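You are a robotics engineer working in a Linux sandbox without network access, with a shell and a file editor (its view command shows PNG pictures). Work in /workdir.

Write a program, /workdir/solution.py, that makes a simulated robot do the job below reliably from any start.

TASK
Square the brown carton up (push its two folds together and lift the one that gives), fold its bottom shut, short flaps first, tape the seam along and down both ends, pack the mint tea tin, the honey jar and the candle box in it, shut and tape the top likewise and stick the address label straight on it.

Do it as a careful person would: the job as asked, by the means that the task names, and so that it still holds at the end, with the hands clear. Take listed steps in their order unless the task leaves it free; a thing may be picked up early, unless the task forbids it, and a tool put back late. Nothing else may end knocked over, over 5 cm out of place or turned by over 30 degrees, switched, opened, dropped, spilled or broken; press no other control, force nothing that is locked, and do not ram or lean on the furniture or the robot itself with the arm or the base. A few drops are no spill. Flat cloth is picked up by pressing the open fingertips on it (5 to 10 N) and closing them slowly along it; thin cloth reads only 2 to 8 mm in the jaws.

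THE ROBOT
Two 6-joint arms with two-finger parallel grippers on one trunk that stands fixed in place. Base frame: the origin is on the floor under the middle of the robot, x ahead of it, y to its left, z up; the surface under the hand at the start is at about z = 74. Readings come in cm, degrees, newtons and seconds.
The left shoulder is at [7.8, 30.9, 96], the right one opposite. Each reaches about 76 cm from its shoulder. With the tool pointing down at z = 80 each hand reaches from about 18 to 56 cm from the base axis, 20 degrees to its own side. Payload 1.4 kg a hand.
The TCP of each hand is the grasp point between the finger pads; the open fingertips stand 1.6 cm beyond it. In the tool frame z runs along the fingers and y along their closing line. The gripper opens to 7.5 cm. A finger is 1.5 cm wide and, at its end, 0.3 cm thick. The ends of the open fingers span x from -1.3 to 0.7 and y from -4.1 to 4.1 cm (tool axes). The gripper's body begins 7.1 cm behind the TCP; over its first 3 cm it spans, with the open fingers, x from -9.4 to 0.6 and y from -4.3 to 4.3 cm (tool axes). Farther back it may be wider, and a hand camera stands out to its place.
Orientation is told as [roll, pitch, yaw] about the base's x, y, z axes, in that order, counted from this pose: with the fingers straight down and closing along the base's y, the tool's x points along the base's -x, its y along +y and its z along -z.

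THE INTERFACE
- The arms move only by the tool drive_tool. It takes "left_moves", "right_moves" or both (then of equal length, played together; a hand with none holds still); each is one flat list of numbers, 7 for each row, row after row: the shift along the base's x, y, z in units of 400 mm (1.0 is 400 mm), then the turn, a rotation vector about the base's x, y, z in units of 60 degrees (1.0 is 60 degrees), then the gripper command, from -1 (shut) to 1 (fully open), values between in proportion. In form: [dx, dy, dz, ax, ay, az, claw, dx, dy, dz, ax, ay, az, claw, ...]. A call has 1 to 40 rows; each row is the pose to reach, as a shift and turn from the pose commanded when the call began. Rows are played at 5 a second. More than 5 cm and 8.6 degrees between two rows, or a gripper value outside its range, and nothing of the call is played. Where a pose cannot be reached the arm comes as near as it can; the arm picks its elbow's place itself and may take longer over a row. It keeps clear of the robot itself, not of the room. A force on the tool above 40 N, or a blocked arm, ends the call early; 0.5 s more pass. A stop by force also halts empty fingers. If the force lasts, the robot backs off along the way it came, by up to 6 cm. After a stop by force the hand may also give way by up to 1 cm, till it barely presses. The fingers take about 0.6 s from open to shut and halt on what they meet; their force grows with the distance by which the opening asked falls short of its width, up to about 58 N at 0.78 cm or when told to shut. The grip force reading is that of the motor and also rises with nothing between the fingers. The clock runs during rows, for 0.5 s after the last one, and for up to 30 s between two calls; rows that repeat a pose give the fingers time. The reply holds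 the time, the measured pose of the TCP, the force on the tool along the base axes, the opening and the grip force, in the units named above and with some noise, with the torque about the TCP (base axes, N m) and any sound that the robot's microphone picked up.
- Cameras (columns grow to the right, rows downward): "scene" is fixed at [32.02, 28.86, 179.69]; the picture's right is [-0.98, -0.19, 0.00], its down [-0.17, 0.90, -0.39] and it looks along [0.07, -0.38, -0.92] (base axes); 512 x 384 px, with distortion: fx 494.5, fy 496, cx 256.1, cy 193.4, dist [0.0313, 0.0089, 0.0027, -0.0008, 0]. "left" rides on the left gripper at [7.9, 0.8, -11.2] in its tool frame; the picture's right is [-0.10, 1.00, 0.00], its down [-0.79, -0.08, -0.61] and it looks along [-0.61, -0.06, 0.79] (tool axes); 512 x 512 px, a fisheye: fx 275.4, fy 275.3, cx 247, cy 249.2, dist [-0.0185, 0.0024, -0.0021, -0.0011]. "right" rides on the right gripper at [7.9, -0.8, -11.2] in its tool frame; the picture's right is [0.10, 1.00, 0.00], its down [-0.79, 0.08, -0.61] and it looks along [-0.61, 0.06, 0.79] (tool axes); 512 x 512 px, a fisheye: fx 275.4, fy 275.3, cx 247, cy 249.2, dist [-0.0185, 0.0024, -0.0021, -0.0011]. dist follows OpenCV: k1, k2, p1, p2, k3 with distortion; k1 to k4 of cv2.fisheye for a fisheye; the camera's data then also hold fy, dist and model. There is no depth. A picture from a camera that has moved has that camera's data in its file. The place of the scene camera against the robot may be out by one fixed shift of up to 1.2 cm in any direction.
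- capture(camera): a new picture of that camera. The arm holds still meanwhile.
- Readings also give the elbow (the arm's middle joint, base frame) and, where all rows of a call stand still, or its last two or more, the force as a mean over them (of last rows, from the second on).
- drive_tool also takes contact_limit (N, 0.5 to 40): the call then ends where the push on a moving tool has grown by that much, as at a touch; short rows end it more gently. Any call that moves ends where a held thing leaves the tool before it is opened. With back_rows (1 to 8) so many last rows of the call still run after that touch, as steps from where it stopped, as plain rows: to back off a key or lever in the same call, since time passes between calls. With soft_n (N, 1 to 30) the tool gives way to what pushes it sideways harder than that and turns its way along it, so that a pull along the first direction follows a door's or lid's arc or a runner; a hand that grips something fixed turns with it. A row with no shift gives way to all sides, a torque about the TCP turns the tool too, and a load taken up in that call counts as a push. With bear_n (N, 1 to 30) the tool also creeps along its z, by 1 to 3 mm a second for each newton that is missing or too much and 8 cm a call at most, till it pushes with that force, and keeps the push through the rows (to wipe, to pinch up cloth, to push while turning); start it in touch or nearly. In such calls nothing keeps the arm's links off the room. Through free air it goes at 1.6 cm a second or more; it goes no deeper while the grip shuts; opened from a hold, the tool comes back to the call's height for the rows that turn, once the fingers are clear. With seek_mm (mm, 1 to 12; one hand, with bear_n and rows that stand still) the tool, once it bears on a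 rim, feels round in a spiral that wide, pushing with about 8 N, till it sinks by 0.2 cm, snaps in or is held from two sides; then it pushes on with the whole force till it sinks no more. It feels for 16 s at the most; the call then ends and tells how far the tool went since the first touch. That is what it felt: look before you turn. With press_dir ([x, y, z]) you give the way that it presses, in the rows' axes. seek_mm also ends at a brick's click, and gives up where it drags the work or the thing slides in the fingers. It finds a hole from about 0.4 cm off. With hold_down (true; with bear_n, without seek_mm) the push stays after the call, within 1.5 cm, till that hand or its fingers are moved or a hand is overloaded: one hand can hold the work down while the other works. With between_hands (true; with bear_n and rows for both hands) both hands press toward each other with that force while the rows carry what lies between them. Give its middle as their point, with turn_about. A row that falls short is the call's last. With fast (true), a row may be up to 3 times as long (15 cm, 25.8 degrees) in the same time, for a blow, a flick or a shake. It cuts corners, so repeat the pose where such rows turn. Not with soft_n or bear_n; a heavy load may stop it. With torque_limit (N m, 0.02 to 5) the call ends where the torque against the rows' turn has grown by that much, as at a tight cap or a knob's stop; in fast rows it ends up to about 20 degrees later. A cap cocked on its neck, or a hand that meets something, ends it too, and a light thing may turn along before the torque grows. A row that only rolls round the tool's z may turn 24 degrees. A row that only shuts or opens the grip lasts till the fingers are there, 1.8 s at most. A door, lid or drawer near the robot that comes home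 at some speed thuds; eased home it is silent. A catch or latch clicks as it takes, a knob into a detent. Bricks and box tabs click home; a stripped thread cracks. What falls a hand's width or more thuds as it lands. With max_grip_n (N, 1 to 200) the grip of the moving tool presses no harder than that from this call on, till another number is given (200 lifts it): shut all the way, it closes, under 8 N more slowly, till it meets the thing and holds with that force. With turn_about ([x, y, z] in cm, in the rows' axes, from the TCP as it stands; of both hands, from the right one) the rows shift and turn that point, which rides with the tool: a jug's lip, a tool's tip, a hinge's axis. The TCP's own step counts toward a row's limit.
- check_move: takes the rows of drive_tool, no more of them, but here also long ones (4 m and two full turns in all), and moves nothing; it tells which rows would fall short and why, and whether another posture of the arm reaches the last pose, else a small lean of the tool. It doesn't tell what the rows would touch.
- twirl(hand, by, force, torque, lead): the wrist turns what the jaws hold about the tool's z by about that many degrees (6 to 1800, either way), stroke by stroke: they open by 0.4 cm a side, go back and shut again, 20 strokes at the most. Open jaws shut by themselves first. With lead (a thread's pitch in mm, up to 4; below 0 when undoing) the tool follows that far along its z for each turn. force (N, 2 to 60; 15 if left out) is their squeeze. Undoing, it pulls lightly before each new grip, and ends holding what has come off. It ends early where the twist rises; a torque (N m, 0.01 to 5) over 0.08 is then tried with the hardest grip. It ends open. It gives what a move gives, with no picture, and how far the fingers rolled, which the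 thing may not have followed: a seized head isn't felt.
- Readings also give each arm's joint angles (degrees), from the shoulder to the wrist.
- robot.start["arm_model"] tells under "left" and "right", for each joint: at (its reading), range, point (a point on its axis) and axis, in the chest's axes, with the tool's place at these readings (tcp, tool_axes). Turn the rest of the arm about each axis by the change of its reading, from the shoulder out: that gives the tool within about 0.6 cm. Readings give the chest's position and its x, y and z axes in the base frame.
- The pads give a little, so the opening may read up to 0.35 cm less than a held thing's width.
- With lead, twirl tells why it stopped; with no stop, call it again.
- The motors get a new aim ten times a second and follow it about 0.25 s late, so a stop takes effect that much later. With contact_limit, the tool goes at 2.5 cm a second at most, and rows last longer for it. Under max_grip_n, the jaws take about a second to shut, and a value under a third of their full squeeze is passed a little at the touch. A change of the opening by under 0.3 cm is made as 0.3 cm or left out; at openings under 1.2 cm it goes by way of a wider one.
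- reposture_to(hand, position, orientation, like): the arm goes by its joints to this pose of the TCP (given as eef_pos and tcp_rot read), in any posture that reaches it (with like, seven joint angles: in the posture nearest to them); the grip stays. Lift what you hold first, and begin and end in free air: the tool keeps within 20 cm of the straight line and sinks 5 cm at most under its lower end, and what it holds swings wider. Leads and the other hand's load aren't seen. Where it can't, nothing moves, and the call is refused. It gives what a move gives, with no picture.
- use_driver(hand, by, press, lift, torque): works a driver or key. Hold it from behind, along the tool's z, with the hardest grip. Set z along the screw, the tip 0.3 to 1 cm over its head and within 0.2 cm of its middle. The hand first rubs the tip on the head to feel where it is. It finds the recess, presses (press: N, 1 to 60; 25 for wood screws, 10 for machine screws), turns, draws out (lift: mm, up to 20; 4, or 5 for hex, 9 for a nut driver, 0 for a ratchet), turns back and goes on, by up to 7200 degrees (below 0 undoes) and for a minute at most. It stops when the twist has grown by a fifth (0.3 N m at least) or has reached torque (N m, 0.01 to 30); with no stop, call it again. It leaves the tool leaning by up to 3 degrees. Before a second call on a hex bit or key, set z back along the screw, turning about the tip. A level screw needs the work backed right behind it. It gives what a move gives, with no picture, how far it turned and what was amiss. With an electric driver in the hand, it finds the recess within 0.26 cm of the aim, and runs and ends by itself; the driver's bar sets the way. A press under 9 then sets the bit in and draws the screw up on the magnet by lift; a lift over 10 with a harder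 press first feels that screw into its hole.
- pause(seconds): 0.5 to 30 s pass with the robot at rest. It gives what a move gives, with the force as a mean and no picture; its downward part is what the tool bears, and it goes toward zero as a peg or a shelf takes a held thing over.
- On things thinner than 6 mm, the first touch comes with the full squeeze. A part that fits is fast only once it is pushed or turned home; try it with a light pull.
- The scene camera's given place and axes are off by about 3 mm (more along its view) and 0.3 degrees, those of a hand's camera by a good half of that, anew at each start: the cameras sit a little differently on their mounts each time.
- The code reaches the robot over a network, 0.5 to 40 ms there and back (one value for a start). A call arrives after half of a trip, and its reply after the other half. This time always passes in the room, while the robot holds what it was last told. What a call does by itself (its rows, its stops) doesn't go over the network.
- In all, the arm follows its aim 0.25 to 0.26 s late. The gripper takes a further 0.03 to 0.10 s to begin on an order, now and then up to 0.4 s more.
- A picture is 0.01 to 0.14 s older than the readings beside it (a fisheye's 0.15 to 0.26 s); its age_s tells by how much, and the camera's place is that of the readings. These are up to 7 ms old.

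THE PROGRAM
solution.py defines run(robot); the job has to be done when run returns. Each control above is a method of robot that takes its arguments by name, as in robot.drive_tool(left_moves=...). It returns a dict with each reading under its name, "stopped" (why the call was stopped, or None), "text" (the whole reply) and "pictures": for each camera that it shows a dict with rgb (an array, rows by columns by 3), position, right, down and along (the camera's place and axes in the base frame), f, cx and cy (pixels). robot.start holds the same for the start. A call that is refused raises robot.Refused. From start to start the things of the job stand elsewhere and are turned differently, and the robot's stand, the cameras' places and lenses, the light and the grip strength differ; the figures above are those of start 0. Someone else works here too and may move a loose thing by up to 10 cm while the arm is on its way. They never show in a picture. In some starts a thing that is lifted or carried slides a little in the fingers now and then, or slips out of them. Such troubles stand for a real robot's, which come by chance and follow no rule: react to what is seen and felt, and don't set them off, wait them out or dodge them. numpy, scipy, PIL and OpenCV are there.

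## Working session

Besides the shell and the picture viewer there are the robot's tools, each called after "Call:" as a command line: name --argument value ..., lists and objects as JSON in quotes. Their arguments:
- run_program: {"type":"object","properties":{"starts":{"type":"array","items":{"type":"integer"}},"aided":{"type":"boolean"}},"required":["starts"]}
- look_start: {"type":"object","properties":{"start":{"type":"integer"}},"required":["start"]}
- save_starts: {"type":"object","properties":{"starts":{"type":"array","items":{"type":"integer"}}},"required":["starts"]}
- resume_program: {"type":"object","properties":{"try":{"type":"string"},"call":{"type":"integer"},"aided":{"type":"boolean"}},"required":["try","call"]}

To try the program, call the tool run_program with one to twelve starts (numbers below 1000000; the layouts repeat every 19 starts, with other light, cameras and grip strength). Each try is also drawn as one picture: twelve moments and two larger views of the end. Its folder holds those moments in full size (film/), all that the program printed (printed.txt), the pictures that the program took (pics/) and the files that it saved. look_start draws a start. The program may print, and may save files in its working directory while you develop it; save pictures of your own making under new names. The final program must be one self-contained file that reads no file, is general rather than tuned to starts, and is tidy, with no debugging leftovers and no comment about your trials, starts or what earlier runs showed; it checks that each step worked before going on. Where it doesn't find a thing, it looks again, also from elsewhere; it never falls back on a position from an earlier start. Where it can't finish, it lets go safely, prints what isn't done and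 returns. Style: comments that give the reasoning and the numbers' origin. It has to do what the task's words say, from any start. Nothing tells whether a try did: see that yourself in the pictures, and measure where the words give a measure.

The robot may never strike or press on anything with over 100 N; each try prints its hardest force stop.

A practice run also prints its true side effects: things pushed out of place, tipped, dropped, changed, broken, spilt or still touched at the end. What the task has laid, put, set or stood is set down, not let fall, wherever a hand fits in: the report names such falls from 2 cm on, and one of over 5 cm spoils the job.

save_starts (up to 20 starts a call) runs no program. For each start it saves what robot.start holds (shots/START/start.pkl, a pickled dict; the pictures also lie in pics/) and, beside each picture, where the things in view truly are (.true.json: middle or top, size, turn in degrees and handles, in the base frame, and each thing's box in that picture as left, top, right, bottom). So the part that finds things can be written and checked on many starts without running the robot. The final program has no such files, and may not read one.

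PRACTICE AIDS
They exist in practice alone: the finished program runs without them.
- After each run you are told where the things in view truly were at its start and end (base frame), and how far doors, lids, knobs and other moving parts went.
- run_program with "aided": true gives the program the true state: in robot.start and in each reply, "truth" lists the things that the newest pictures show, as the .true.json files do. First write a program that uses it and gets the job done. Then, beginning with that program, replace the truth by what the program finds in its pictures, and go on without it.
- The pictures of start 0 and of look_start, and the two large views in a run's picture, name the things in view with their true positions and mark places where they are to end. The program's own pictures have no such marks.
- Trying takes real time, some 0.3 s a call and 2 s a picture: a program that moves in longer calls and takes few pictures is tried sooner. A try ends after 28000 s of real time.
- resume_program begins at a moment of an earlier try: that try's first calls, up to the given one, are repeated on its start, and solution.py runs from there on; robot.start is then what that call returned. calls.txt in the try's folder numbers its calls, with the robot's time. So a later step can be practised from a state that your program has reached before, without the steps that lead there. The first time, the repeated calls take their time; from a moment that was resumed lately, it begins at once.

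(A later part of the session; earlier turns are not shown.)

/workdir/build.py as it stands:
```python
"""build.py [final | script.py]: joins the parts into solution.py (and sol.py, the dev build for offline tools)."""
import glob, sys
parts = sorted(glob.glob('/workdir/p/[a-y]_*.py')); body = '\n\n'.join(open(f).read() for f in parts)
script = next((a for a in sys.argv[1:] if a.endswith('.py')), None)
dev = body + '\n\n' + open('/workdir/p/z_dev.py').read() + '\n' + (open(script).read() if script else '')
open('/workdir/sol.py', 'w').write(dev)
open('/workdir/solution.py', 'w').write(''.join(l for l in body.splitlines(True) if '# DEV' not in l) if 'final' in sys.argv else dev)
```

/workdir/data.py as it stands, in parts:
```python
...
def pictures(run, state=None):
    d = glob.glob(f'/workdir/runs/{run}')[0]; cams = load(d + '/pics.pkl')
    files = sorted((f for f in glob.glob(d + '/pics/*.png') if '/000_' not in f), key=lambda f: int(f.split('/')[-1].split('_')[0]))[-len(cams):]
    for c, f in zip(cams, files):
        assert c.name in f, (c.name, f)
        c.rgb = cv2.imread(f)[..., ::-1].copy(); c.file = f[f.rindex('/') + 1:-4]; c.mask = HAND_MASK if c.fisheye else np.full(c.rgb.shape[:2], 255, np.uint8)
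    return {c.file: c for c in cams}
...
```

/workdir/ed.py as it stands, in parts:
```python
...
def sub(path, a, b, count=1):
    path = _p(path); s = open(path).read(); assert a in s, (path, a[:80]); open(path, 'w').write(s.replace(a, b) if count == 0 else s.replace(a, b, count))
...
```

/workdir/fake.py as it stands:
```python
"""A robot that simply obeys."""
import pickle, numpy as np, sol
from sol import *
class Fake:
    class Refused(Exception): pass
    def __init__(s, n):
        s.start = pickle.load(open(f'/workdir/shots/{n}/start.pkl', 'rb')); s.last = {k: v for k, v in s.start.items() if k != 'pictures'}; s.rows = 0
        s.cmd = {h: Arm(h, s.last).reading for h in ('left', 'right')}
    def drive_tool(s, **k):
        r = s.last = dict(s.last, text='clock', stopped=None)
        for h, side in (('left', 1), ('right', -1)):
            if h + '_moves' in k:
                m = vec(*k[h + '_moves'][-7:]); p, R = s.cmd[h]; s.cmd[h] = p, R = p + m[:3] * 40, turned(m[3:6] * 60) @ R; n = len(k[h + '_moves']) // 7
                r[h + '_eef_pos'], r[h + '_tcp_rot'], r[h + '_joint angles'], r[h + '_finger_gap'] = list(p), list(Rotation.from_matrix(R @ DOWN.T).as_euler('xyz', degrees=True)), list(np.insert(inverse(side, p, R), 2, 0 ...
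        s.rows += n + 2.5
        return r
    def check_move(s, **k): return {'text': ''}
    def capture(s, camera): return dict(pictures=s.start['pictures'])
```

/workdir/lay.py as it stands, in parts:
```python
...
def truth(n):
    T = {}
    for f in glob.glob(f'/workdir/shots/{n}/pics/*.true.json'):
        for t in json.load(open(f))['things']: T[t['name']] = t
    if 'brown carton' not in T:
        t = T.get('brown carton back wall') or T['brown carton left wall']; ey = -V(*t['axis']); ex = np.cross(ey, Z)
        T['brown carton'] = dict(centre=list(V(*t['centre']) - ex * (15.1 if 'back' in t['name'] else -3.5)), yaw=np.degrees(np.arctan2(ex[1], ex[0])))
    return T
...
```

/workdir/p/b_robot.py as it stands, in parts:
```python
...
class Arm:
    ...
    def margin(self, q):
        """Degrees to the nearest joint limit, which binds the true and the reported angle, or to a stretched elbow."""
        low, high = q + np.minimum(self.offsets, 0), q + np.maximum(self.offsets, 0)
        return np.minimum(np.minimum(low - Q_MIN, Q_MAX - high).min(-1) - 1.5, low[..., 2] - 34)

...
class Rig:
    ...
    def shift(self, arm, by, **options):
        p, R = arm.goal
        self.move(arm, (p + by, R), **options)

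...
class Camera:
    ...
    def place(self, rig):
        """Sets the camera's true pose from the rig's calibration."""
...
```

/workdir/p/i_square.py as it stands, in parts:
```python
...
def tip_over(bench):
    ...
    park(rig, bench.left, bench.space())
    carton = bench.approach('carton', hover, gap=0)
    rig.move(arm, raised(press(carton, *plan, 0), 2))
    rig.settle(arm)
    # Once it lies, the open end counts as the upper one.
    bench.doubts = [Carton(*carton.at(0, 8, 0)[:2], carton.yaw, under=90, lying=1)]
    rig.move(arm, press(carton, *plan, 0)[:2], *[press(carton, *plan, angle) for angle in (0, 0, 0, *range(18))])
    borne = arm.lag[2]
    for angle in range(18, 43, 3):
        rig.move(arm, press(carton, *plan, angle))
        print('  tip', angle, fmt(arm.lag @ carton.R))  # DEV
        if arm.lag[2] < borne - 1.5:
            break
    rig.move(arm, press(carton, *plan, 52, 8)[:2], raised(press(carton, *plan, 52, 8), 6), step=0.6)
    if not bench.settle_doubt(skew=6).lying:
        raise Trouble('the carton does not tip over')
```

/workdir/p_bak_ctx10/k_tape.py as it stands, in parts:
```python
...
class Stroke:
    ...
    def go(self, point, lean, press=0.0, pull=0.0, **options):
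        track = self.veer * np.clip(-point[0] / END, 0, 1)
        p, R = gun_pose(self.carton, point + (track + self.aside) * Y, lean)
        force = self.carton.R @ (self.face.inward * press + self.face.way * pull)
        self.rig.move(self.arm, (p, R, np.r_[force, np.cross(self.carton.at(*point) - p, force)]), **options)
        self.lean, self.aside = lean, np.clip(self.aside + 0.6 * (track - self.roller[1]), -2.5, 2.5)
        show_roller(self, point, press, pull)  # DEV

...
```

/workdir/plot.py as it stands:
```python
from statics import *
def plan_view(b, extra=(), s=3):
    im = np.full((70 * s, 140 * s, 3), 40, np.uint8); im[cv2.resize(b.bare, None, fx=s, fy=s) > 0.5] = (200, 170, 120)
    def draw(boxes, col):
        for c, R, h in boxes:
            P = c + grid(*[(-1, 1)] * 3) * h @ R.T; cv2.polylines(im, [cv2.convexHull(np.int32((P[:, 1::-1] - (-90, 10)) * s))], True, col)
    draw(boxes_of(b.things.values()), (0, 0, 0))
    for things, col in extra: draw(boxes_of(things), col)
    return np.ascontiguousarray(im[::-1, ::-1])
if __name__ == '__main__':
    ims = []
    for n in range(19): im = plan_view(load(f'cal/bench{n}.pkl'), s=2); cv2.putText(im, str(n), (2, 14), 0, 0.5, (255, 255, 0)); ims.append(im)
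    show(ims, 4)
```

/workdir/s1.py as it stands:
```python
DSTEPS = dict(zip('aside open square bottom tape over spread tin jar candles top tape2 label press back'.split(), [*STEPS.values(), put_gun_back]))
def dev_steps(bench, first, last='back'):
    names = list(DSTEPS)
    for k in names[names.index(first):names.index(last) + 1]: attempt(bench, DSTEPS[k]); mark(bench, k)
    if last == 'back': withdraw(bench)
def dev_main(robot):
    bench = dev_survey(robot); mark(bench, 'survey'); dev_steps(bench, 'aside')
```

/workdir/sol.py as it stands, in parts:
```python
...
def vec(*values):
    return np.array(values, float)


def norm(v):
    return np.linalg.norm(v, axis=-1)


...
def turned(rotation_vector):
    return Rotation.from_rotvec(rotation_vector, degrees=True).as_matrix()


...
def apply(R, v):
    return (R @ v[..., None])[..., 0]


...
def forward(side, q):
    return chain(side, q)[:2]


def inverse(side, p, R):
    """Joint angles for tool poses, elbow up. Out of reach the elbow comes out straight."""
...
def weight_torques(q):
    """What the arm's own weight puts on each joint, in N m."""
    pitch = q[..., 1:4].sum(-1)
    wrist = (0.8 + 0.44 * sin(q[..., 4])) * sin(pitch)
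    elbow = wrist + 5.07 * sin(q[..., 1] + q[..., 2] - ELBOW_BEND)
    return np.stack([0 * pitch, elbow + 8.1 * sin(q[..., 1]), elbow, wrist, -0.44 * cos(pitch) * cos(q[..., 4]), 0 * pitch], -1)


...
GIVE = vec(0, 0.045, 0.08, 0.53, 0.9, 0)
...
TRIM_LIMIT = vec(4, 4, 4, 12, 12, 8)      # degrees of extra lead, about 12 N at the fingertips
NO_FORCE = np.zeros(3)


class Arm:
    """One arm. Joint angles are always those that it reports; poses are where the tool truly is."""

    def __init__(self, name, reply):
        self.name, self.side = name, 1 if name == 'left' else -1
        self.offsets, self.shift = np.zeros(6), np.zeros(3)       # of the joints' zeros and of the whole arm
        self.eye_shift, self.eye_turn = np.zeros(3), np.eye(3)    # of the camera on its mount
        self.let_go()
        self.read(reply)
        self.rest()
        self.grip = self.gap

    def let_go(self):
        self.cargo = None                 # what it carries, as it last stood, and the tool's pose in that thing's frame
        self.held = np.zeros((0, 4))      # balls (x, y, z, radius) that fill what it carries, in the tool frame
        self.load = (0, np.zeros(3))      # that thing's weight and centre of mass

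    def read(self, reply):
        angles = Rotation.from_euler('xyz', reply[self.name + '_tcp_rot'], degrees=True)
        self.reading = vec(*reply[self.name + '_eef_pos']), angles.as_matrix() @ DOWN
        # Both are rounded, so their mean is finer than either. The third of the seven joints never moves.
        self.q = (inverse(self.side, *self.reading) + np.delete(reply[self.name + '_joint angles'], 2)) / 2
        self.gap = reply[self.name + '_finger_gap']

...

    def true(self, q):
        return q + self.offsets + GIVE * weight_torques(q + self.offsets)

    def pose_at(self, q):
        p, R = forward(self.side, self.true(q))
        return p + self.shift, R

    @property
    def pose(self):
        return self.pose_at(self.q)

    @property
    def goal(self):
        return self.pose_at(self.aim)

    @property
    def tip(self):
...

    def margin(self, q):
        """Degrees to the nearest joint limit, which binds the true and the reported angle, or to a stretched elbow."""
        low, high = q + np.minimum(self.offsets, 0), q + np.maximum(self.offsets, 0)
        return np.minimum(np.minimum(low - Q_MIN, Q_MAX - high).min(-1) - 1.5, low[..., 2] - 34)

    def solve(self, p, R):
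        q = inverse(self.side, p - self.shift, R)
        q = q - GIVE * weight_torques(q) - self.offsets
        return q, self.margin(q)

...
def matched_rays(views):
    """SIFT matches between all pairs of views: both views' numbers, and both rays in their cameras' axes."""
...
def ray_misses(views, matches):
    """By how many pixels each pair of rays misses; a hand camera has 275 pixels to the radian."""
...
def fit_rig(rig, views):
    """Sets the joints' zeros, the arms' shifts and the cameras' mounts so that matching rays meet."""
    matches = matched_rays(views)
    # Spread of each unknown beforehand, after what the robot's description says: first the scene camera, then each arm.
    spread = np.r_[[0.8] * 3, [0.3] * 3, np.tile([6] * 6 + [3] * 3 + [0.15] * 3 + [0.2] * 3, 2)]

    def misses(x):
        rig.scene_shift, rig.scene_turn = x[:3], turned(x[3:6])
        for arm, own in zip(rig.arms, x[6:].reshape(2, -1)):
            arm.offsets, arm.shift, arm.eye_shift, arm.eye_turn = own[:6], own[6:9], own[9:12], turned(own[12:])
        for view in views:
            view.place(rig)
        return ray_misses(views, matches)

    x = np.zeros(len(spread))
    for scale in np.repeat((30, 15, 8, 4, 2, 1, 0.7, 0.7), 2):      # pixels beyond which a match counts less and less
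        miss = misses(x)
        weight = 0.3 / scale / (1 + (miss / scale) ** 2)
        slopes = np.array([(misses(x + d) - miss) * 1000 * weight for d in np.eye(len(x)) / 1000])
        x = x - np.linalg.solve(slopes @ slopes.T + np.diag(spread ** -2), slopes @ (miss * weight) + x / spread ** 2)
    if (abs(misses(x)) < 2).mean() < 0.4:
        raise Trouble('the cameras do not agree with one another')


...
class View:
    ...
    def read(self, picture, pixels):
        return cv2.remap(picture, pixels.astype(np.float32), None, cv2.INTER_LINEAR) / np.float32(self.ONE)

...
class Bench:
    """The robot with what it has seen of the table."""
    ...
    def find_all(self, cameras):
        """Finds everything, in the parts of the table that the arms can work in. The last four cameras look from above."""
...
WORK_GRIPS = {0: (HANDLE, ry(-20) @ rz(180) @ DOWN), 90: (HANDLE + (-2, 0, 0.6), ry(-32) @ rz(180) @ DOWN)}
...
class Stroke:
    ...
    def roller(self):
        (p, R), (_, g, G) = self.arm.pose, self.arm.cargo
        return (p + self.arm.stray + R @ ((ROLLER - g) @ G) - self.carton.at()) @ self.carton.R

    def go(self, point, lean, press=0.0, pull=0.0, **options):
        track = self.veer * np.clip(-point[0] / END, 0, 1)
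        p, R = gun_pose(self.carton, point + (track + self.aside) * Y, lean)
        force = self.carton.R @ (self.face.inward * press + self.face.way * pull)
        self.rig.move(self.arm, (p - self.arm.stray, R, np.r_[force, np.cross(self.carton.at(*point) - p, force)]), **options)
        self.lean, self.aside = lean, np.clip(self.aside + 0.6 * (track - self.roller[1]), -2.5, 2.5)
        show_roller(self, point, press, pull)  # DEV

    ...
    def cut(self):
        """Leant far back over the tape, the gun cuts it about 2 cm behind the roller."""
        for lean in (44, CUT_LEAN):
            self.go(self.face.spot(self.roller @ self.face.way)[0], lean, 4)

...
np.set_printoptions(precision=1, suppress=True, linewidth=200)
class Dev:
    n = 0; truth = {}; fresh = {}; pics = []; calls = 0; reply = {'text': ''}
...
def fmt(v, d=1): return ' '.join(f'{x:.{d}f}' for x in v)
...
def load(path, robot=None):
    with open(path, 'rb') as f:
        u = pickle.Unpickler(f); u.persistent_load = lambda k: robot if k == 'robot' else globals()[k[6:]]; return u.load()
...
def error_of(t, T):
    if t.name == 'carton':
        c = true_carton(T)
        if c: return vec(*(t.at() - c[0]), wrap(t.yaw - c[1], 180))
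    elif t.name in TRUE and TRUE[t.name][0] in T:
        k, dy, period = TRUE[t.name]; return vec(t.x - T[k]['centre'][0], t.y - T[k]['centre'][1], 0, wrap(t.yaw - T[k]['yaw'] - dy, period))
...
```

```bash
cd /workdir; cp -r p p_bak_ctx11; cat > /tmp/e.py <<'E'
from ed import *
cut('b_robot.py', '''    @property
    def stray(self):''', '''    def margin(self, q):''', '')
sub('k_tape.py', "p + self.arm.stray + R @", "p + R @")
sub('k_tape.py', "(p - self.arm.stray, R, np.r_[force", "(p, R, np.r_[force")
sub('b_robot.py', '''NO_FORCE = np.zeros(3)
''', '''NO_FORCE = np.zeros(3)
# However far the joints' zeros are out, the position that is read is right in this posture. Measured against known places,
# the same amends hold everywhere else, as far as they take no more than so many degrees of any joint.
TRUE_POSTURE, MOST_AMENDS = vec(2, 36, 84, 63, 78, 2), 8.6
''')
sub('b_robot.py', '''        self.offsets, self.shift = np.zeros(6), np.zeros(3)       # of the joints' zeros and of the whole arm
''', '''        self.set_offsets(np.zeros(6), np.zeros(3))
''')
sub('b_robot.py', '''    def let_go(self):
''', '''    def set_offsets(self, of_joints, of_whole):
        self.offsets, self.shift = of_joints, of_whole
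        self.amends = forward(self.side, TRUE_POSTURE)[0] - forward(self.side, self.bent(TRUE_POSTURE))[0]

    def let_go(self):
''')
sub('b_robot.py', '''    def true(self, q):
        return q + self.offsets + GIVE * weight_torques(q + self.offsets)
''', '''    def bent(self, q):
        return q + self.offsets + GIVE * weight_torques(q + self.offsets)

    def amending(self, q, by):
        p, R = forward(self.side, q)
        turns = inverse(self.side, p + by, R) - q
        return turns * MOST_AMENDS / np.maximum(abs(turns).max(-1, keepdims=True), MOST_AMENDS)

    def true(self, q):
        q = self.bent(q)
        return q + self.amending(q, self.amends)
''')
sub('b_robot.py', '''        q = inverse(self.side, p - self.shift, R)
        q = q - GIVE''', '''        true = inverse(self.side, p - self.shift, R)
        q = true + self.amending(true, -self.amends)
        for _ in range(2):
            q = true - self.amending(q, self.amends)
        q = q - GIVE''')
sub('d_calib.py', '''            arm.offsets, arm.shift, arm.eye_shift, arm.eye_turn = own[:6], own[6:9], own[9:12], turned(own[12:])
''', '''            arm.set_offsets(own[:6], own[6:9])
            arm.eye_shift, arm.eye_turn = own[9:12], turned(own[12:])
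''')
sub('d_calib.py', "[6] * 6 + [3] * 3", "[6] * 6 + [0.5] * 3")
sub('z_dev.py', "class Dev:", "Arm.amends = np.zeros(3)\nclass Dev:")
E
PYTHONPATH=. python3 /tmp/e.py; python3 build.py s1.py; cat > q22.py <<'E'
from data import *
import sol, time
from scipy.optimize import least_squares
np.set_printoptions(precision=2)
run = '137_start3039'
b = load(f'runs/{run}/state_aside.pkl'); bench, n = b[0], b[1]; rig = bench.rig; arm = rig.right
pics = list(pictures(run).values()); Q, C, H, K = [], [], [], []
for c in [c for c in pics if c.n > n and c.name == 'right'][1:14]:
    Q.append(c.postures['right'][0]); C.append(c.truth['red tape gun']['centre']); H.append(c.truth['red tape gun']['handles'][0]); K.append(0)
g, G = WORK_GRIPS[90]
for d in load(glob.glob('runs/140*/D.pkl')[0]):
    if d[1][4] < 12: continue
    p, R = arm.pose_at(d[1]); Q.append(d[1]); K.append(1)
    C.append(d[2] - bench.gauge[:3] + p + R @ ((vec(0, 0, 2.9) - g) @ G)); H.append(d[3] - bench.gauge[:3] + p + R @ ((vec(-9.36, -1.75, 2.9) - g) @ G))
Q, C, H, K = map(np.array, (Q, C, H, K)); ROLL = C + 1.5 * (C - H)
def judge(label):
    p, R = arm.pose_at(Q); out = []
    for T in H, ROLL:
        e = apply(R.transpose(0, 2, 1), T - p)
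        for k in 0, 1: e[K == k] -= np.median(e[K == k], 0)
        out += ['rms %.2f max %.2f' % (np.sqrt((e ** 2).sum(1).mean()), norm(e).max())]
    q2 = arm.solve(p, R)[0]
    print(label, *out, arm.offsets, arm.shift, arm.amends, 'round trip %.3f' % norm(arm.pose_at(q2)[0] - p).max(), rig.left.shift, rig.scene_shift)
judge('old'); M = matched_rays(pics[:33]); sol.matched_rays = lambda v: M
for cap in 7, 8, 8.6, 10, 99:
    sol.MOST_AMENDS = cap; t = time.time(); fit_rig(rig, pics[:33]); m = abs(ray_misses(pics[:33], M))
    judge('cap %.1f px %.3f %.0fs' % (cap, np.median(m[M[0] > 16]), time.time() - t))
E
python3 q22.py
```

```text
old rms 0.88 max 1.98 rms 0.90 max 1.99 [ 0.04 -0.15 -0.2   9.69 -2.03 -1.87] [ 3.38 -0.48 -1.48] [0. 0. 0.] round trip 0.006 [-0.08 -0.85  0.03] [-0.23  0.09 -1.74]
cap 7.0 px 0.789 4s rms 0.42 max 1.23 rms 0.45 max 1.17 [-0.62  0.34 -0.56  9.93 -2.08 -1.78] [ 0.09  0.03 -0.07] [ 3.84  0.05 -1.04] round trip 0.036 [ 0.04 -0.04  0.24] [-0.32  0.02 -0.44]
cap 8.0 px 0.768 4s rms 0.39 max 1.07 rms 0.42 max 1.03 [-0.58  0.38 -0.65  9.99 -2.08 -1.87] [-0.03  0.02 -0.03] [ 3.82  0.04 -1.05] round trip 0.039 [ 0.12 -0.04  0.19] [-0.23  0.04 -0.41]
cap 8.6 px 0.739 4s rms 0.32 max 0.79 rms 0.37 max 1.01 [-0.49  0.17 -0.02  9.53 -2.06 -1.89] [-0.04  0.02 -0.01] [ 3.95 -0.   -0.92] round trip 0.125 [ 0.12 -0.04  0.18] [-0.2   0.06 -0.43]
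cap 10.0 px 0.750 4s rms 0.38 max 1.27 rms 0.48 max 1.40 [ 0.47 -0.09  0.94  8.78 -2.07 -1.88] [ 0.23 -0.02  0.05] [ 4.2  -0.54 -0.69] round trip 0.033 [-0.2  -0.07  0.17] [-0.08  0.24 -0.56]
cap 99.0 px 0.944 4s rms 0.94 max 2.13 rms 0.96 max 2.09 [-0.21 -0.15 -0.18  9.68 -2.03 -1.87] [ 0.04  0.01 -0.03] [ 3.9  -0.15 -1.16] round trip 0.006 [ 0.   -0.05  0.21] [-0.11  0.12 -0.46]
```

```bash
cd /workdir; python3 - <<'E'
s = open('q22.py').read()
s = s[:s.index('for cap in')] + '''
rq = np.random.default_rng(0).uniform((-70, -45, 36, -60, 12, -105), (95, 75, 150, 80, 168, 105), (6000, 6)); p = forward(-1, rq)[0]; rq = rq[(p[:, 2] > 75) & (p[:, 2] < 120) & (p[:, 0] > 18)]
for k in 1, 2, 100, -2, -1:
    def amending(self, q, by):
        p, R = forward(self.side, q)
        turns = k * (inverse(self.side, p + by / k, R) - q)
        return turns * MOST_AMENDS / np.maximum(abs(turns).max(-1, keepdims=True), MOST_AMENDS)
    Arm.amending = amending
    fit_rig(rig, pics[:33]); m = abs(ray_misses(pics[:33], M))
    judge('k %.1f px %.3f' % (k, np.median(m[M[0] > 16])))
    p, R = arm.pose_at(rq); print('   trip', np.percentile(norm(arm.pose_at(arm.solve(p, R)[0])[0] - p), (90, 99, 99.9, 100)))
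'''
open('q23.py', 'w').write(s)
E
python3 q23.py | cut -c1-150
```

```text
old rms 0.88 max 1.98 rms 0.90 max 1.99 [ 0.04 -0.15 -0.2   9.69 -2.03 -1.87] [ 3.38 -0.48 -1.48] [0. 0. 0.] round trip 0.006 [-0.08 -0.85  0.03] [-0.
k 1.0 px 0.739 rms 0.32 max 0.79 rms 0.37 max 1.01 [-0.49  0.17 -0.02  9.53 -2.06 -1.89] [-0.04  0.02 -0.01] [ 3.95 -0.   -0.92] round trip 0.125 [ 0.
   trip [0.01 0.03 0.14 1.76]
k 2.0 px 0.843 rms 0.26 max 0.97 rms 0.34 max 1.11 [-0.09  0.29 -0.01  9.26 -2.21 -1.75] [ 0.01 -0.   -0.02] [ 3.9  -0.28 -0.83] round trip 0.054 [ 0.
   trip [0.01 0.03 0.11 0.17]
k 100.0 px 0.971 rms 0.31 max 1.04 rms 0.41 max 1.27 [ 0.39  0.53  0.01  8.9  -2.41 -1.63] [ 0.14  0.01 -0.06] [ 3.85 -0.62 -0.65] round trip 0.083 [-
   trip [0.02 0.06 0.16 0.26]
k -2.0 px 1.043 rms 0.55 max 1.43 rms 0.63 max 1.82 [ 1.11  0.55  0.85  7.84 -2.72 -1.46] [ 0.29 -0.06 -0.17] [ 3.95 -1.12 -0.28] round trip 0.199 [-0
   trip [0.03 0.11 0.36 0.44]
k -1.0 px 1.189 rms 0.61 max 1.55 rms 0.69 max 2.09 [ 1.03  0.7   1.12  7.4  -2.93 -1.48] [ 0.29  0.01 -0.21] [ 3.94 -1.13 -0.07] round trip 0.132 [-0
   trip [0.04 0.13 0.48 0.95]
```

```bash
cd /workdir; cat p/n_run.py; sed -n 120,170p p/g_bench.py
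```

```text
# ---------------------------------------------------------------- the job

def bottom_place(bench):
    # There has to be room for the carton to be sheared both ways, and behind it for a hand and for it to be tipped over.
    room = [grid([-15, 15], [-5, 5], [3, 20]), grid([-11, -4, 4, 11], [14], [0.1]), grid([-11, -4, 4, 11], [19], [13])]
    return work_place(bench, Carton(0, 0, 0), balls(np.vstack(room), 2))


def top_place(bench):
    room = rectangle(0, 0, 15, LENGTH + 8, WIDTH + 8, 4)[:, 0]
    return work_place(bench, Carton(0, 0, 0, under=90), balls(room, 4))


def leeway(bench):
    """How far the carton may stand from its place while its flaps are bent. After a failure, that may have been too far."""
    return 2.2 if bench.failures else 4


def square_up(bench):
    open_carton(bench)
    stand_up(bench, bottom_place(bench))
    set_square(bench)


def fold_short_bottom_flaps(bench):
    """They are bent far into the carton, so that they stay level and the long ones can pass over them."""
    bend_until(bench, SHORT, 156, lambda angles: angles >= 87)
    return carry(bench, bottom_place(bench), [bench.left])


def fold_bottom(bench):
    if bench.carton.lying:
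        square_up(bench)
    slide(bench, bottom_place(bench), leeway(bench))
    fold_shut(bench, fold_short_bottom_flaps)


def turn_over(bench):
    if not bench.carton.under:
        slide(bench, bottom_place(bench))
        tip_over(bench)
    stand_up(bench, packing_place(bench, bench.left))


def spread_flaps(bench):
    """Bends the flaps outward, to make room for the hand."""
    stand_up(bench, packing_place(bench, bench.left), leeway(bench) + 2)
    for names in LONG, SHORT:
        bend_until(bench, names, -58, lambda angles: angles < -18)


def fold_top(bench):
    carton = inspect(bench, (), *bench.rig.arms)
    nearest = min((packing_place(bench, arm) for arm in bench.rig.arms), key=lambda place: norm(place.at() - carton.at()))
    slide(bench, nearest, leeway(bench))
    # From here on the fingers bear on the flaps over the goods, and need not keep clear of those.
    bench.note(replace(bench.carton, contents=()))
    fold_shut(bench, fold_short_top_flaps)


def put_gun_back(bench):
    move_gun(bench, bench.homes[GUN.name])


STEPS = {'make room beside the carton': lambda bench: lay_gun_aside(bench, flat_place(bench)),
         'open the carton': open_carton,
         'square it up': square_up,
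         'fold its bottom': fold_bottom,
         'tape its bottom': lambda bench: tape_seam(bench, bottom_place(bench)),
         'turn it over': turn_over,
         'spread its top flaps': spread_flaps,
         **{f'pack the {good.name}': lambda bench, name=good.name: pack(bench, name) for good in GOODS},
         'fold the top': fold_top,
         'tape the top': lambda bench: tape_seam(bench, top_place(bench)),
         'lay the label on': lay_label,
         'press the label down': press_label}


def survey(robot):
    """Calibrates the arms and finds all things. If one is missing, it looks again from other sides."""
    rig = Rig(robot)
    cameras = calibration_views(rig)
    fit_rig(rig, cameras)
    for way in (Z, Z - 0.4 * X, Z + 0.4 * Y):
        bench = Bench(rig)
        try:
            cameras += bench.survey_pictures(way)
            bench.find_all(cameras)
            return bench
        except Trouble as trouble:
            print('  !! SURVEY', trouble)  # DEV
            last = trouble
    raise last


def attempt(bench, step):
    """Runs a step. Each step starts from what it sees, so after a failure it can be run again."""
    for bench.failures in range(5):
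        try:
            if bench.failures:
                withdraw(bench)
            if bench.doubts:
                bench.settle_doubt(skew=8)
            if bench.failures and not bench.carton.lying and not bench.carton.taped:
                inspect(bench, LONG + SHORT, *bench.rig.arms)
            return step(bench)
        except Trouble as trouble:
            print('  !! RETRY', trouble, [f.name for f in traceback.extract_tb(trouble.__traceback__)][1:])  # DEV
            last = trouble
    with suppress(Trouble):
        withdraw(bench)
    raise last


def run(robot):
    try:
        bench = survey(robot)
    except Trouble as trouble:
        print(f'Nothing is done: {trouble}.')
        return
    # The gun goes back even if the parcel could not be finished.
    for steps in STEPS, {'put the tape gun back': put_gun_back}:
        for number, step in enumerate(steps.values()):
            try:
                attempt(bench, step)
            except Trouble as trouble:
                print(f'Not done: {", ".join(list(steps)[number:])}. Reason: {trouble}.')
                break
    with suppress(Trouble):
        withdraw(bench)

    def survey_pictures(self, way):
        """Pictures of each arm's side of the table, from this direction."""
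        cameras = []
        for arm, targets in ((self.left, ((36, 16), (42, -8))), (self.right, ((40, -26), (38, -54)))):
            cameras += [self.view(arm, vec(*target, TABLE + 3), UNSEEN, way, 42) for target in targets]
            park(self.rig, arm, UNSEEN)
        return cameras

    def find_all(self, cameras):
        """Finds everything, in the parts of the table that the arms can work in. The last four cameras look from above."""
        rig, views = self.rig, [View(camera, self.rig) for camera in cameras]

        def find(model, where, far, turn, least=0.3, **more):
            guess = replace(model, **dict(zip(('x', 'y', 'yaw'), where)))
            region = guess.at() + grid([-1, 0, 1], [-1, 0, 1], [0]) * far * 0.7
            # Each part of the region is searched in the views that show it best.
            sights = np.array([view.camera.p - region for view in views])
            quality = [view.sees(region, []) for view in views] * unit(sights)[..., 2] / norm(sights)
            best = [views[i] for i in np.unique(np.argsort(-quality, 0)[:2])]
            found = locate(best, guess, far, turn, self.others(model.name), **more)[0]
            found, score = locate(views, found, 0, min(turn, 10), self.others(model.name), **more)
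            if score < least:
                raise Trouble(f'the {model.name} is not to be seen')
            return self.note(found)

        # Matching pictures with one another leaves the height of the whole open by a centimetre or two; the label settles it.
        label = find(LABEL, (50, 14, 0), 24, 50, z=2)
        drop = Z * (label.z - TABLE)
        rig.scene_shift, rig.left.shift, rig.right.shift = rig.scene_shift - drop, rig.left.shift - drop, rig.right.shift - drop
        for camera in cameras:
            camera.place(rig)
        self.note(replace(label, z=TABLE))
        find(LEAFLET, (60, -17, 0), 20, 20)
        find(GUN, (40, -54, 0), 22, 50)
        find(Carton(0, 0, 0, FLAT, lying=1), (38, -24, -95), 20, 40, least=0.2)
        candles, tin = find(CANDLES, (36, 16, 0), 26, 90), find(TIN, (36, 16, 0), 26, 45)
        middle, row = (candles.at() + tin.at()) / 2, candles.at() - tin.at()
        jar = find(JAR, (*middle[:2], 0), 12, 0, least=0.25)
        # The tray's rim hardly shows against the table, but the goods stand in a row along its middle.
        find(TRAY, (jar.x, jar.y, math.degrees(math.atan2(row[1], row[0]))), 0, 5, least=0)
        self.map_table(views)
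        self.homes = dict(self.things)

    def map_table(self, views):
        """Bare table is what looks like wood from some side, or lies under a known thing."""
        cells = grid(range(10, 80), range(-90, 50), [TABLE]).reshape(70, 140, 3)
        wood = np.sort([view.tint_match(cells, 0)[0] for view in views], 0)[-2] > 0.55
        known = box_distance(cells + Z, boxes_of(self.others('carton'))) < 2.5
        bare = cv2.morphologyEx(np.uint8((wood | known) & (cells[..., 0] > 16)), cv2.MORPH_CLOSE, np.ones((3, 3)))
        self.bare = cv2.distanceTransform(np.pad(bare, 1), cv2.DIST_L2, 3)[1:-1, 1:-1]
```

```bash
cd /workdir; for s in 3024 3026 3028 3030 3034 3038 3020; do echo $s $(grep -E -B1 "^  tip " runs/138_start$s/out.txt | awk '/^\[/{t=$NF} /^  tip/{printf "%s:%s,%s,%s  ", $2, $4, $5, t}' | cut -c1-330); done
```

```text
3024 18:-0.2,0.1,t108 21:-0.0,0.0,t111 24:-0.0,0.1,t114 27:-0.1,0.1,t117 30:0.1,-0.0,t121 33:0.0,0.0,t124 36:-1.3,-1.3,t139 39:-2.3,-1.7,t180
3026 18:0.2,0.2,t108 21:0.4,0.2,t112 24:0.3,0.1,t115 27:0.3,0.1,t118 30:0.4,0.1,t121 33:0.4,0.1,t124 36:-2.1,-2.2,t164
3028 18:-0.4,0.0,t106 21:-0.4,0.0,t109 24:-0.4,0.1,t112 27:-0.5,0.1,t115 30:-0.3,0.1,t118 33:-0.4,0.1,t121 36:-1.3,-1.0,t133 39:-2.3,-1.4,t180 42:-2.3,-1.4,t180
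3030 18:-0.4,0.2,t108 21:-0.3,0.1,t111 24:-0.4,0.1,t114 27:-0.3,0.1,t117 30:-0.3,0.1,t120 33:-0.3,0.1,t123 36:-1.3,-0.7,t133 39:-2.4,-1.2,t180 42:-2.5,-1.2,t180
3034 18:-0.4,0.1,t107 21:-0.4,0.1,t110 24:-0.2,0.0,t114 27:-0.3,0.0,t117 30:-0.2,-0.0,t120 33:-0.2,-0.0,t124 36:-2.3,-2.1,t155
3038 18:-0.1,0.4,t108 21:-0.2,0.4,t111 24:-0.1,0.4,t115 27:-0.1,0.4,t118 30:0.0,0.3,t121 33:-0.0,0.3,t124 36:-2.3,-2.0,t162
3020 18:-1.2,-1.0,t90 21:-1.3,-1.2,t90 24:-1.3,-1.2,t90 27:-1.7,-1.2,t90 30:-1.9,-1.3,t90 33:-1.9,-1.2,t90 36:-2.2,-1.3,t90 39:-2.4,-1.3,t90 42:-2.7,-1.3,t90 18:-0.8,-0.5,t103 21:-1.0,-0.5,t105 24:-0.9,-0.4,t109 27:-0.9,-0.3,t111 30:-1.1,-0.1,t113 33:-0.7,-0.1,t117 36:-0.9,0.0,t118 39:-1.5,-0.9,t130 42:-2.4,-1.4,t180
```

```bash
cd /workdir; grep -n "\.margin(" p/*.py | cut -c1-170; cat > /tmp/e.py <<'E'
from ed import *
sub('b_robot.py', '''        low, high = q + np.minimum(self.offsets, 0), q + np.maximum(self.offsets, 0)
''', '''        low, high = np.sort([q, self.true(q)], 0)
''')
sub('i_square.py', "for angle in range(18, 43, 3):", "for angle in range(18, 43 + 3 * bench.failures, 3):")
E
PYTHONPATH=. python3 /tmp/e.py; python3 build.py s1.py; cat t2.py | head -60; cat > q24.py <<'E'
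from data import *
import sys
np.set_printoptions(precision=1)
for run in sys.argv[1:]:
    b = load(f'runs/{run}/state_survey.pkl'); bench, n, T = b; rig = bench.rig
    pics = [c for c in pictures(run).values() if c.n <= n]; M = matched_rays(pics[:33])
    for c in pics: c.place(rig)
    m0 = abs(ray_misses(pics[:33], M)); fit_rig(rig, pics[:33]); m = abs(ray_misses(pics[:33], M)); z = rig.left.shift[2]
    for c in pics: c.place(rig)
    new = Bench(rig); new.find_all(pics)
    print(run[4:], 'px %.3f %.3f' % (np.median(m0), np.median(m)), 'drop %.1f' % (z - rig.left.shift[2]), rig.left.shift, rig.right.shift, *[k[:3] + ' ' + fmt(error_of(t, T)[:2]) for k, t in new.things.items() if k in ('label', 'tape gun', 'carton', 'honey jar') and error_of(t, T) is not None])
E
python3 q24.py 138_start3058 138_start3028 138_start3026 136_start3029 138_start3034
```

```text
p/b_robot.py:94:        return q, self.margin(q)
p/c_plan.py:301:        best = np.argmax(sum(clearance(arm, q, arm.grip, space) - 99 * (arm.margin(q) < -9) for q in postures) - 4 * ways @ R[:, 2])
from dry import *
import copy, re, traceback
sol.check_tape = lambda b: b.note(replace(b.carton, taped=True)); sol.View = lambda *a: None; sol.sight_gun = lambda v, c, f: c; Dev.pics.append(Dev); sol.flaps_text = lambda: ''; sol.flap_angle = lambda v, c, n, a, b: (getattr(c, n), 1); Obey.pause = lambda s, **k: None
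ims = []; V = '-v' in sys.argv; last = next((a for a in sys.argv[1:] if a in DSTEPS), 'back')
for n in [int(a) for a in sys.argv[1:] if a.isdigit()]:
    b = bench_of(n); t0 = time.process_time(); b0 = copy.copy(b); b0.things = dict(b.things); shown = []; out = io.StringIO()
    def mk(b, k):
        print('MARK', k, '%.0f' % (time.process_time() - t0))
        if k in ('open', 'square', 'spread'): shown.append(([b.things['tape gun'], b.carton], {'open': (255, 0, 0), 'square': (0, 0, 255), 'spread': (0, 140, 0)}[k]))
    sol.mark = mk
    with contextlib.redirect_stdout(out):
        try: dev_steps(b, 'aside', last)
        except Trouble as e: print('!!', e, [f.name for f in traceback.extract_tb(e.__traceback__)][2:])
    L = out.getvalue().splitlines()
    if V: print('\n'.join(l for l in L if 'FLAPS' not in l and 'roller' not in l))
    else:
        s = ''; cur = {}
        for l in L:
            if l.startswith('  tips'): w = l.split(); cur[w[1]] = w[3]
            elif l.startswith('  place'): s += ' @' + ','.join(x.split('.')[0] for x in l.split()[-5:-2]) + '(%.0f)' % float(l.split()[-1])
            elif re.search(r' (hand|pack|label) .*\] ', l): s += ' ' + l.split()[-1]
            elif l.startswith('MARK'): s += (' ' + '/'.join(cur.values()) if cur else '') + ' ' + l.split()[1][:4] + '|'; cur = {}
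            elif l.strip().startswith('!!'): s += ' ' + l
        print(n, '%.0fs' % (time.process_time() - t0), s, flush=True)
    ims.append(plan_view(b0, shown, 2))
show(ims, 4)
start3058 px 0.831 0.668 drop 0.4 [ 0.1  0.  -0.2] [-0.1 -0.  -0.3] lab -0.3 -0.1 tap -0.4 0.5 car -0.2 0.1 hon -0.1 -0.1
start3028 px 0.701 0.701 drop -0.0 [-0. -0.  0.] [0.1 0.  0.2] lab -0.2 0.1 tap 0.2 -0.1 car -0.3 0.3 hon -0.3 -0.1
start3026 px 0.505 0.505 drop 0.1 [ 0.   0.1 -0.1] [ 0.  -0.1  0.1] lab -0.2 0.0 tap -0.0 -0.0 car -0.2 0.3 hon -0.0 0.1
start3029 px 0.494 0.493 drop 0.3 [-0.  -0.1 -0.4] [ 0.   0.  -0.1] lab -0.0 -0.0 tap 0.3 -0.3 car 0.1 0.0 hon 0.0 -0.1
start3034 px 0.617 0.621 drop 0.1 [ 0.  -0.1  0.1] [ 0.  -0.   0.1] lab -0.2 -0.1 tap 0.2 -0.1 car -0.2 0.3 hon -0.2 -0.3
```

```bash
cd /workdir; grep -n "def bench_of" -A14 dry.py | cut -c1-220
```

```text
25:def bench_of(n):
26-    b = load(f'cal/bench{n}.pkl'); b.rig.robot = Obey(b.rig); b.views = []; b.doubts = []; b.failures = 0; b.left.cargo = b.right.cargo = None
27-    j, c, t = b.things['honey jar'], b.things['candle box'], b.things['mint tea tin']; b.note(replace(TRAY, x=j.x, y=j.y, yaw=math.degrees(math.atan2(c.y - t.y, c.x - t.x))))
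28-    b.homes = dict(b.things); return b
```

```bash
cd /workdir; sed -i 's/^    b.homes = dict(b.things); return b/    for a in b.rig.arms: a.set_offsets(a.offsets, np.zeros(3))\n&/' dry.py; export OMP_NUM_THREADS=1 OPENBLAS_NUM_THREADS=1; (python3 t2.py 18 0 1 2 3 4 5 6 > /tmp/a.txt 2>&1 &) ; timeout 560 python3 t2.py 7 8 9 10 12 13 15 16 > /tmp/b.txt 2>&1; cat /tmp/a.txt /tmp/b.txt | cut -c1-330
```

```text
18 65s  @41,-22,-85(0) @37,-61,12(1) asid| @41,-21,-85(0) 13/8 open| @38,-23,-57(1) 13 13 3 16 2 squa| @38,-23,-57(1) @38,-23,-57(1) 9 3/2 bott| @38,-22,-57(1) 0 1 tape| @38,-23,-57(1) 0 @37,-13,-56(0) 3 over| @37,-13,-56(0) 1/5 spre| @37,-13,-56(0) @37,-21,-55(0) 1 3 1 8 1 tin| @37,-13,-55(0) @37,-22,-56(0) 6 6 7 4 4 jar| @36,-
0 66s  @41,-30,-90(1) @42,-64,18(2) asid| @41,-30,-89(1) 12/2 open| @38,-21,-56(0) 12 11 6 11 5 squa| @38,-21,-56(0) @38,-21,-56(0) 6 3/2 bott| @38,-20,-55(0) 0 0 tape| @38,-20,-55(0) 0 @36,-16,-58(10) 3 over| @36,-16,-57(10) 1/2 spre| @36,-16,-55(11) @37,-22,-56(0) 1 5 1 5 1 tin| @36,-16,-54(11) @37,-21,-56(0) 14 5 13 3 5 jar| 
1 66s  @39,-28,-90(1) @41,-64,23(5) asid| @39,-28,-90(1) 41/8 open| @36,-23,-59(7) 14 13 3 14 3 squa| @36,-24,-60(7) @36,-24,-59(6) 9 3/2 bott| @36,-23,-59(7) 0 0 tape| @36,-24,-60(7) 0 @36,-13,-55(0) 3 over| @36,-13,-55(0) 1/6 spre| @36,-14,-55(0) @37,-22,-55(0) 1 2 1 4 1 tin| @36,-14,-55(0) @37,-22,-55(0) 8 3 8 2 3 jar| @36,-1
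2 64s  @39,-25,-92(2) @44,-59,33(4) asid| @39,-25,-91(2) 14/15 open| @38,-20,-54(9) 13 11 1 11 1 squa| @38,-21,-54(9) @38,-21,-54(9) 6 3/2 bott| @38,-20,-53(9) 0 0 tape| @38,-20,-54(9) 0 @36,-13,-55(0) 2 over| @36,-13,-55(0) 1/1 spre| @36,-13,-55(0) @37,-22,-56(0) 25 1 21 1 1 tin| @36,-13,-55(0) @37,-21,-56(0) 8 2 8 3 3 jar| @36
3 65s  @40,-25,-95(1) @34,-59,14(4) asid| @40,-25,-94(1) 11/4 open| @38,-21,-55(0) 10 11 8 12 5 squa| @38,-21,-56(0) @38,-21,-55(0) 6 3/2 bott| @38,-21,-56(0) 0 0 tape| @38,-21,-55(0) 0 @36,-16,-58(12) 3 over| @35,-16,-58(12) 2/2 spre| @36,-16,-58(12) @37,-22,-56(0) 26 1 26 1 1 tin| @35,-16,-55(6) @37,-21,-56(0) 13 4 13 2 3 jar|
4 67s  @39,-32,-88(3) @38,-65,28(7) asid| @38,-32,-88(3) 14/4 open| @38,-21,-56(0) 23 12 1 12 1 squa| @38,-21,-55(0) @38,-21,-56(0) 7 3/2 bott| @38,-21,-56(0) 0 0 tape| @38,-21,-56(0) 0 @35,-18,-60(30) 2 over| @35,-18,-60(30) 1/8 spre| @35,-18,-59(30) @37,-21,-55(0) 2 2 2 3 2 tin| @35,-18,-59(30) @37,-21,-56(0) 17 3 18 3 3 jar| 
5 64s  @43,-19,-78(0) @38,-54,15(3) asid| @42,-20,-77(0) 10/2 open| @38,-21,-56(0) 14 12 1 12 1 squa| @38,-20,-56(0) @38,-21,-56(0) 7 3/2 bott| @38,-21,-55(0) 0 0 tape| @38,-21,-55(0) 0 @37,-12,-55(0) 3 over| @37,-13,-56(0) 1/6 spre| @37,-13,-56(0) @37,-22,-55(0) 1 41 1 6 1 tin| @37,-13,-56(0) @37,-21,-56(0) 11 29 9 35 10 jar| @
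7 64s  @36,-32,-86(4) @23,-64,26(12) asid| @36,-32,-85(5) 18/9 open| @38,-23,-58(18) 38 13 4 14 3 squa| @38,-23,-57(18) @38,-23,-57(18) 8 3/2 bott| @38,-23,-57(18) 0 1 tape| @38,-23,-57(18) 0 @34,-15,-50(7) 4 over| @34,-15,-50(7) 1/6 spre| @34,-15,-50(7) @36,-22,-56(0) 2 2 1 1 2 tin| @34,-15,-51(7) @36,-22,-56(0) 9 4 8 3 3 jar| 
8 66s  @39,-29,-90(1) @22,-60,25(12) asid| @39,-29,-90(1) 21/10 open| @35,-22,-57(4) 15 12 1 12 1 squa| @35,-22,-57(4) @35,-22,-57(4) 7 2/2 bott| @35,-22,-57(4) 0 0 tape| @35,-22,-57(4) 0 @35,-15,-54(3) 3 over| @35,-15,-55(3) 0/4 spre| @35,-15,-54(3) @37,-22,-55(0) 1 2 1 3 1 tin| @35,-15,-54(3) @37,-22,-55(0) 15 3 13 3 3 jar| @3
9 63s  @37,-27,-92(0) @34,-63,11(0) asid| @37,-25,-91(0) 17/14 open| @36,-23,-58(13) 15 12 4 13 3 squa| @36,-23,-58(13) @36,-23,-58(13) 7 3/2 bott| @36,-24,-58(13) 0 1 tape| @36,-23,-58(13) 0 @36,-13,-55(0) 3 over| @36,-13,-55(0) 1/5 spre| @36,-13,-55(0) @37,-22,-55(0) 23 2 27 1 1 tin| @36,-13,-55(0) @36,-22,-55(0) 6 3 6 3 4 jar
10 66s  @43,-28,-89(0) @32,-62,36(9) asid| @43,-28,-88(0) 11/3 open| @38,-21,-55(0) 11 12 1 12 1 squa| @38,-21,-56(0) @38,-21,-56(0) 7 3/2 bott| @38,-21,-55(0) 0 1 tape| @38,-21,-56(0) 0 @36,-16,-56(6) 3 over| @36,-16,-56(6) 1/3 spre| @36,-16,-54(6) @37,-21,-56(0) 20 14 21 1 8942 1 tin| @36,-16,-55(6) @37,-22,-56(0) 32 3 19 3 3 
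12 64s  @39,-20,-90(0) @38,-57,37(0) asid| @39,-20,-90(0) 13/23 open| @37,-21,-56(0) 13 11 1 11 1 squa| @38,-21,-55(0) @38,-21,-56(0) 6 3/2 bott| @38,-21,-56(0) 0 0 tape| @38,-21,-56(0) 0 @37,-13,-56(0) 3 over| @37,-12,-55(0) 1/3 spre| @37,-13,-56(0) @37,-21,-56(0) 1 4369 1 4352 1 tin| @37,-12,-56(0) @37,-22,-55(0) 7 9 7 10 7 ja
13 63s  @38,-24,-88(0) @32,-59,8(4) asid| @39,-24,-89(0) 15/6 open| @38,-21,-56(0) 15 11 7 12 5 squa| @38,-21,-56(0) @38,-21,-56(0) 6 3/2 bott| @38,-21,-56(0) 0 0 tape| @38,-21,-56(0) 0 @37,-12,-55(0) 3 over| @37,-13,-56(0) 1/2 spre| @37,-12,-56(0) @37,-22,-56(0) 1 5 1 14 1 tin| @37,-13,-56(0) @36,-22,-55(0) 6 7 7 4 6 jar| @36,-
15 68s  @40,-32,-88(2) @40,-68,11(6) asid| @40,-32,-88(2) 12/6 open| @37,-22,-55(0) 14 12 5 13 5 squa| @37,-22,-56(0) @37,-22,-56(0) 7 3/2 bott| @37,-22,-56(0) 0 0 tape| @38,-22,-56(0) 0 @34,-17,-42(33) 2 over| @33,-17,-43(33) 1/2 spre| @33,-17,-43(33) @37,-22,-56(0) 39 2 44 1 2 tin| @34,-17,-55(17) @37,-22,-55(0) 11 4 14 3 3 ja
16 64s  @38,-21,-91(0) @31,-62,16(2) asid| @39,-21,-90(0) 13/3 open| @37,-20,-54(9) 11 10 9 12 6 squa| @37,-21,-54(9) @37,-21,-53(9) 6 2/2 bott| @37,-21,-54(9) 0 0 tape| @37,-20,-54(9) 0 @36,-13,-55(0) 2 over| @37,-12,-56(0) 1/5 spre| @36,-13,-55(0) @37,-22,-56(0) 1 2 1 6 1 tin| @37,-12,-56(0) @37,-21,-55(0) 7 3 6 4 4 jar| @37,-
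```

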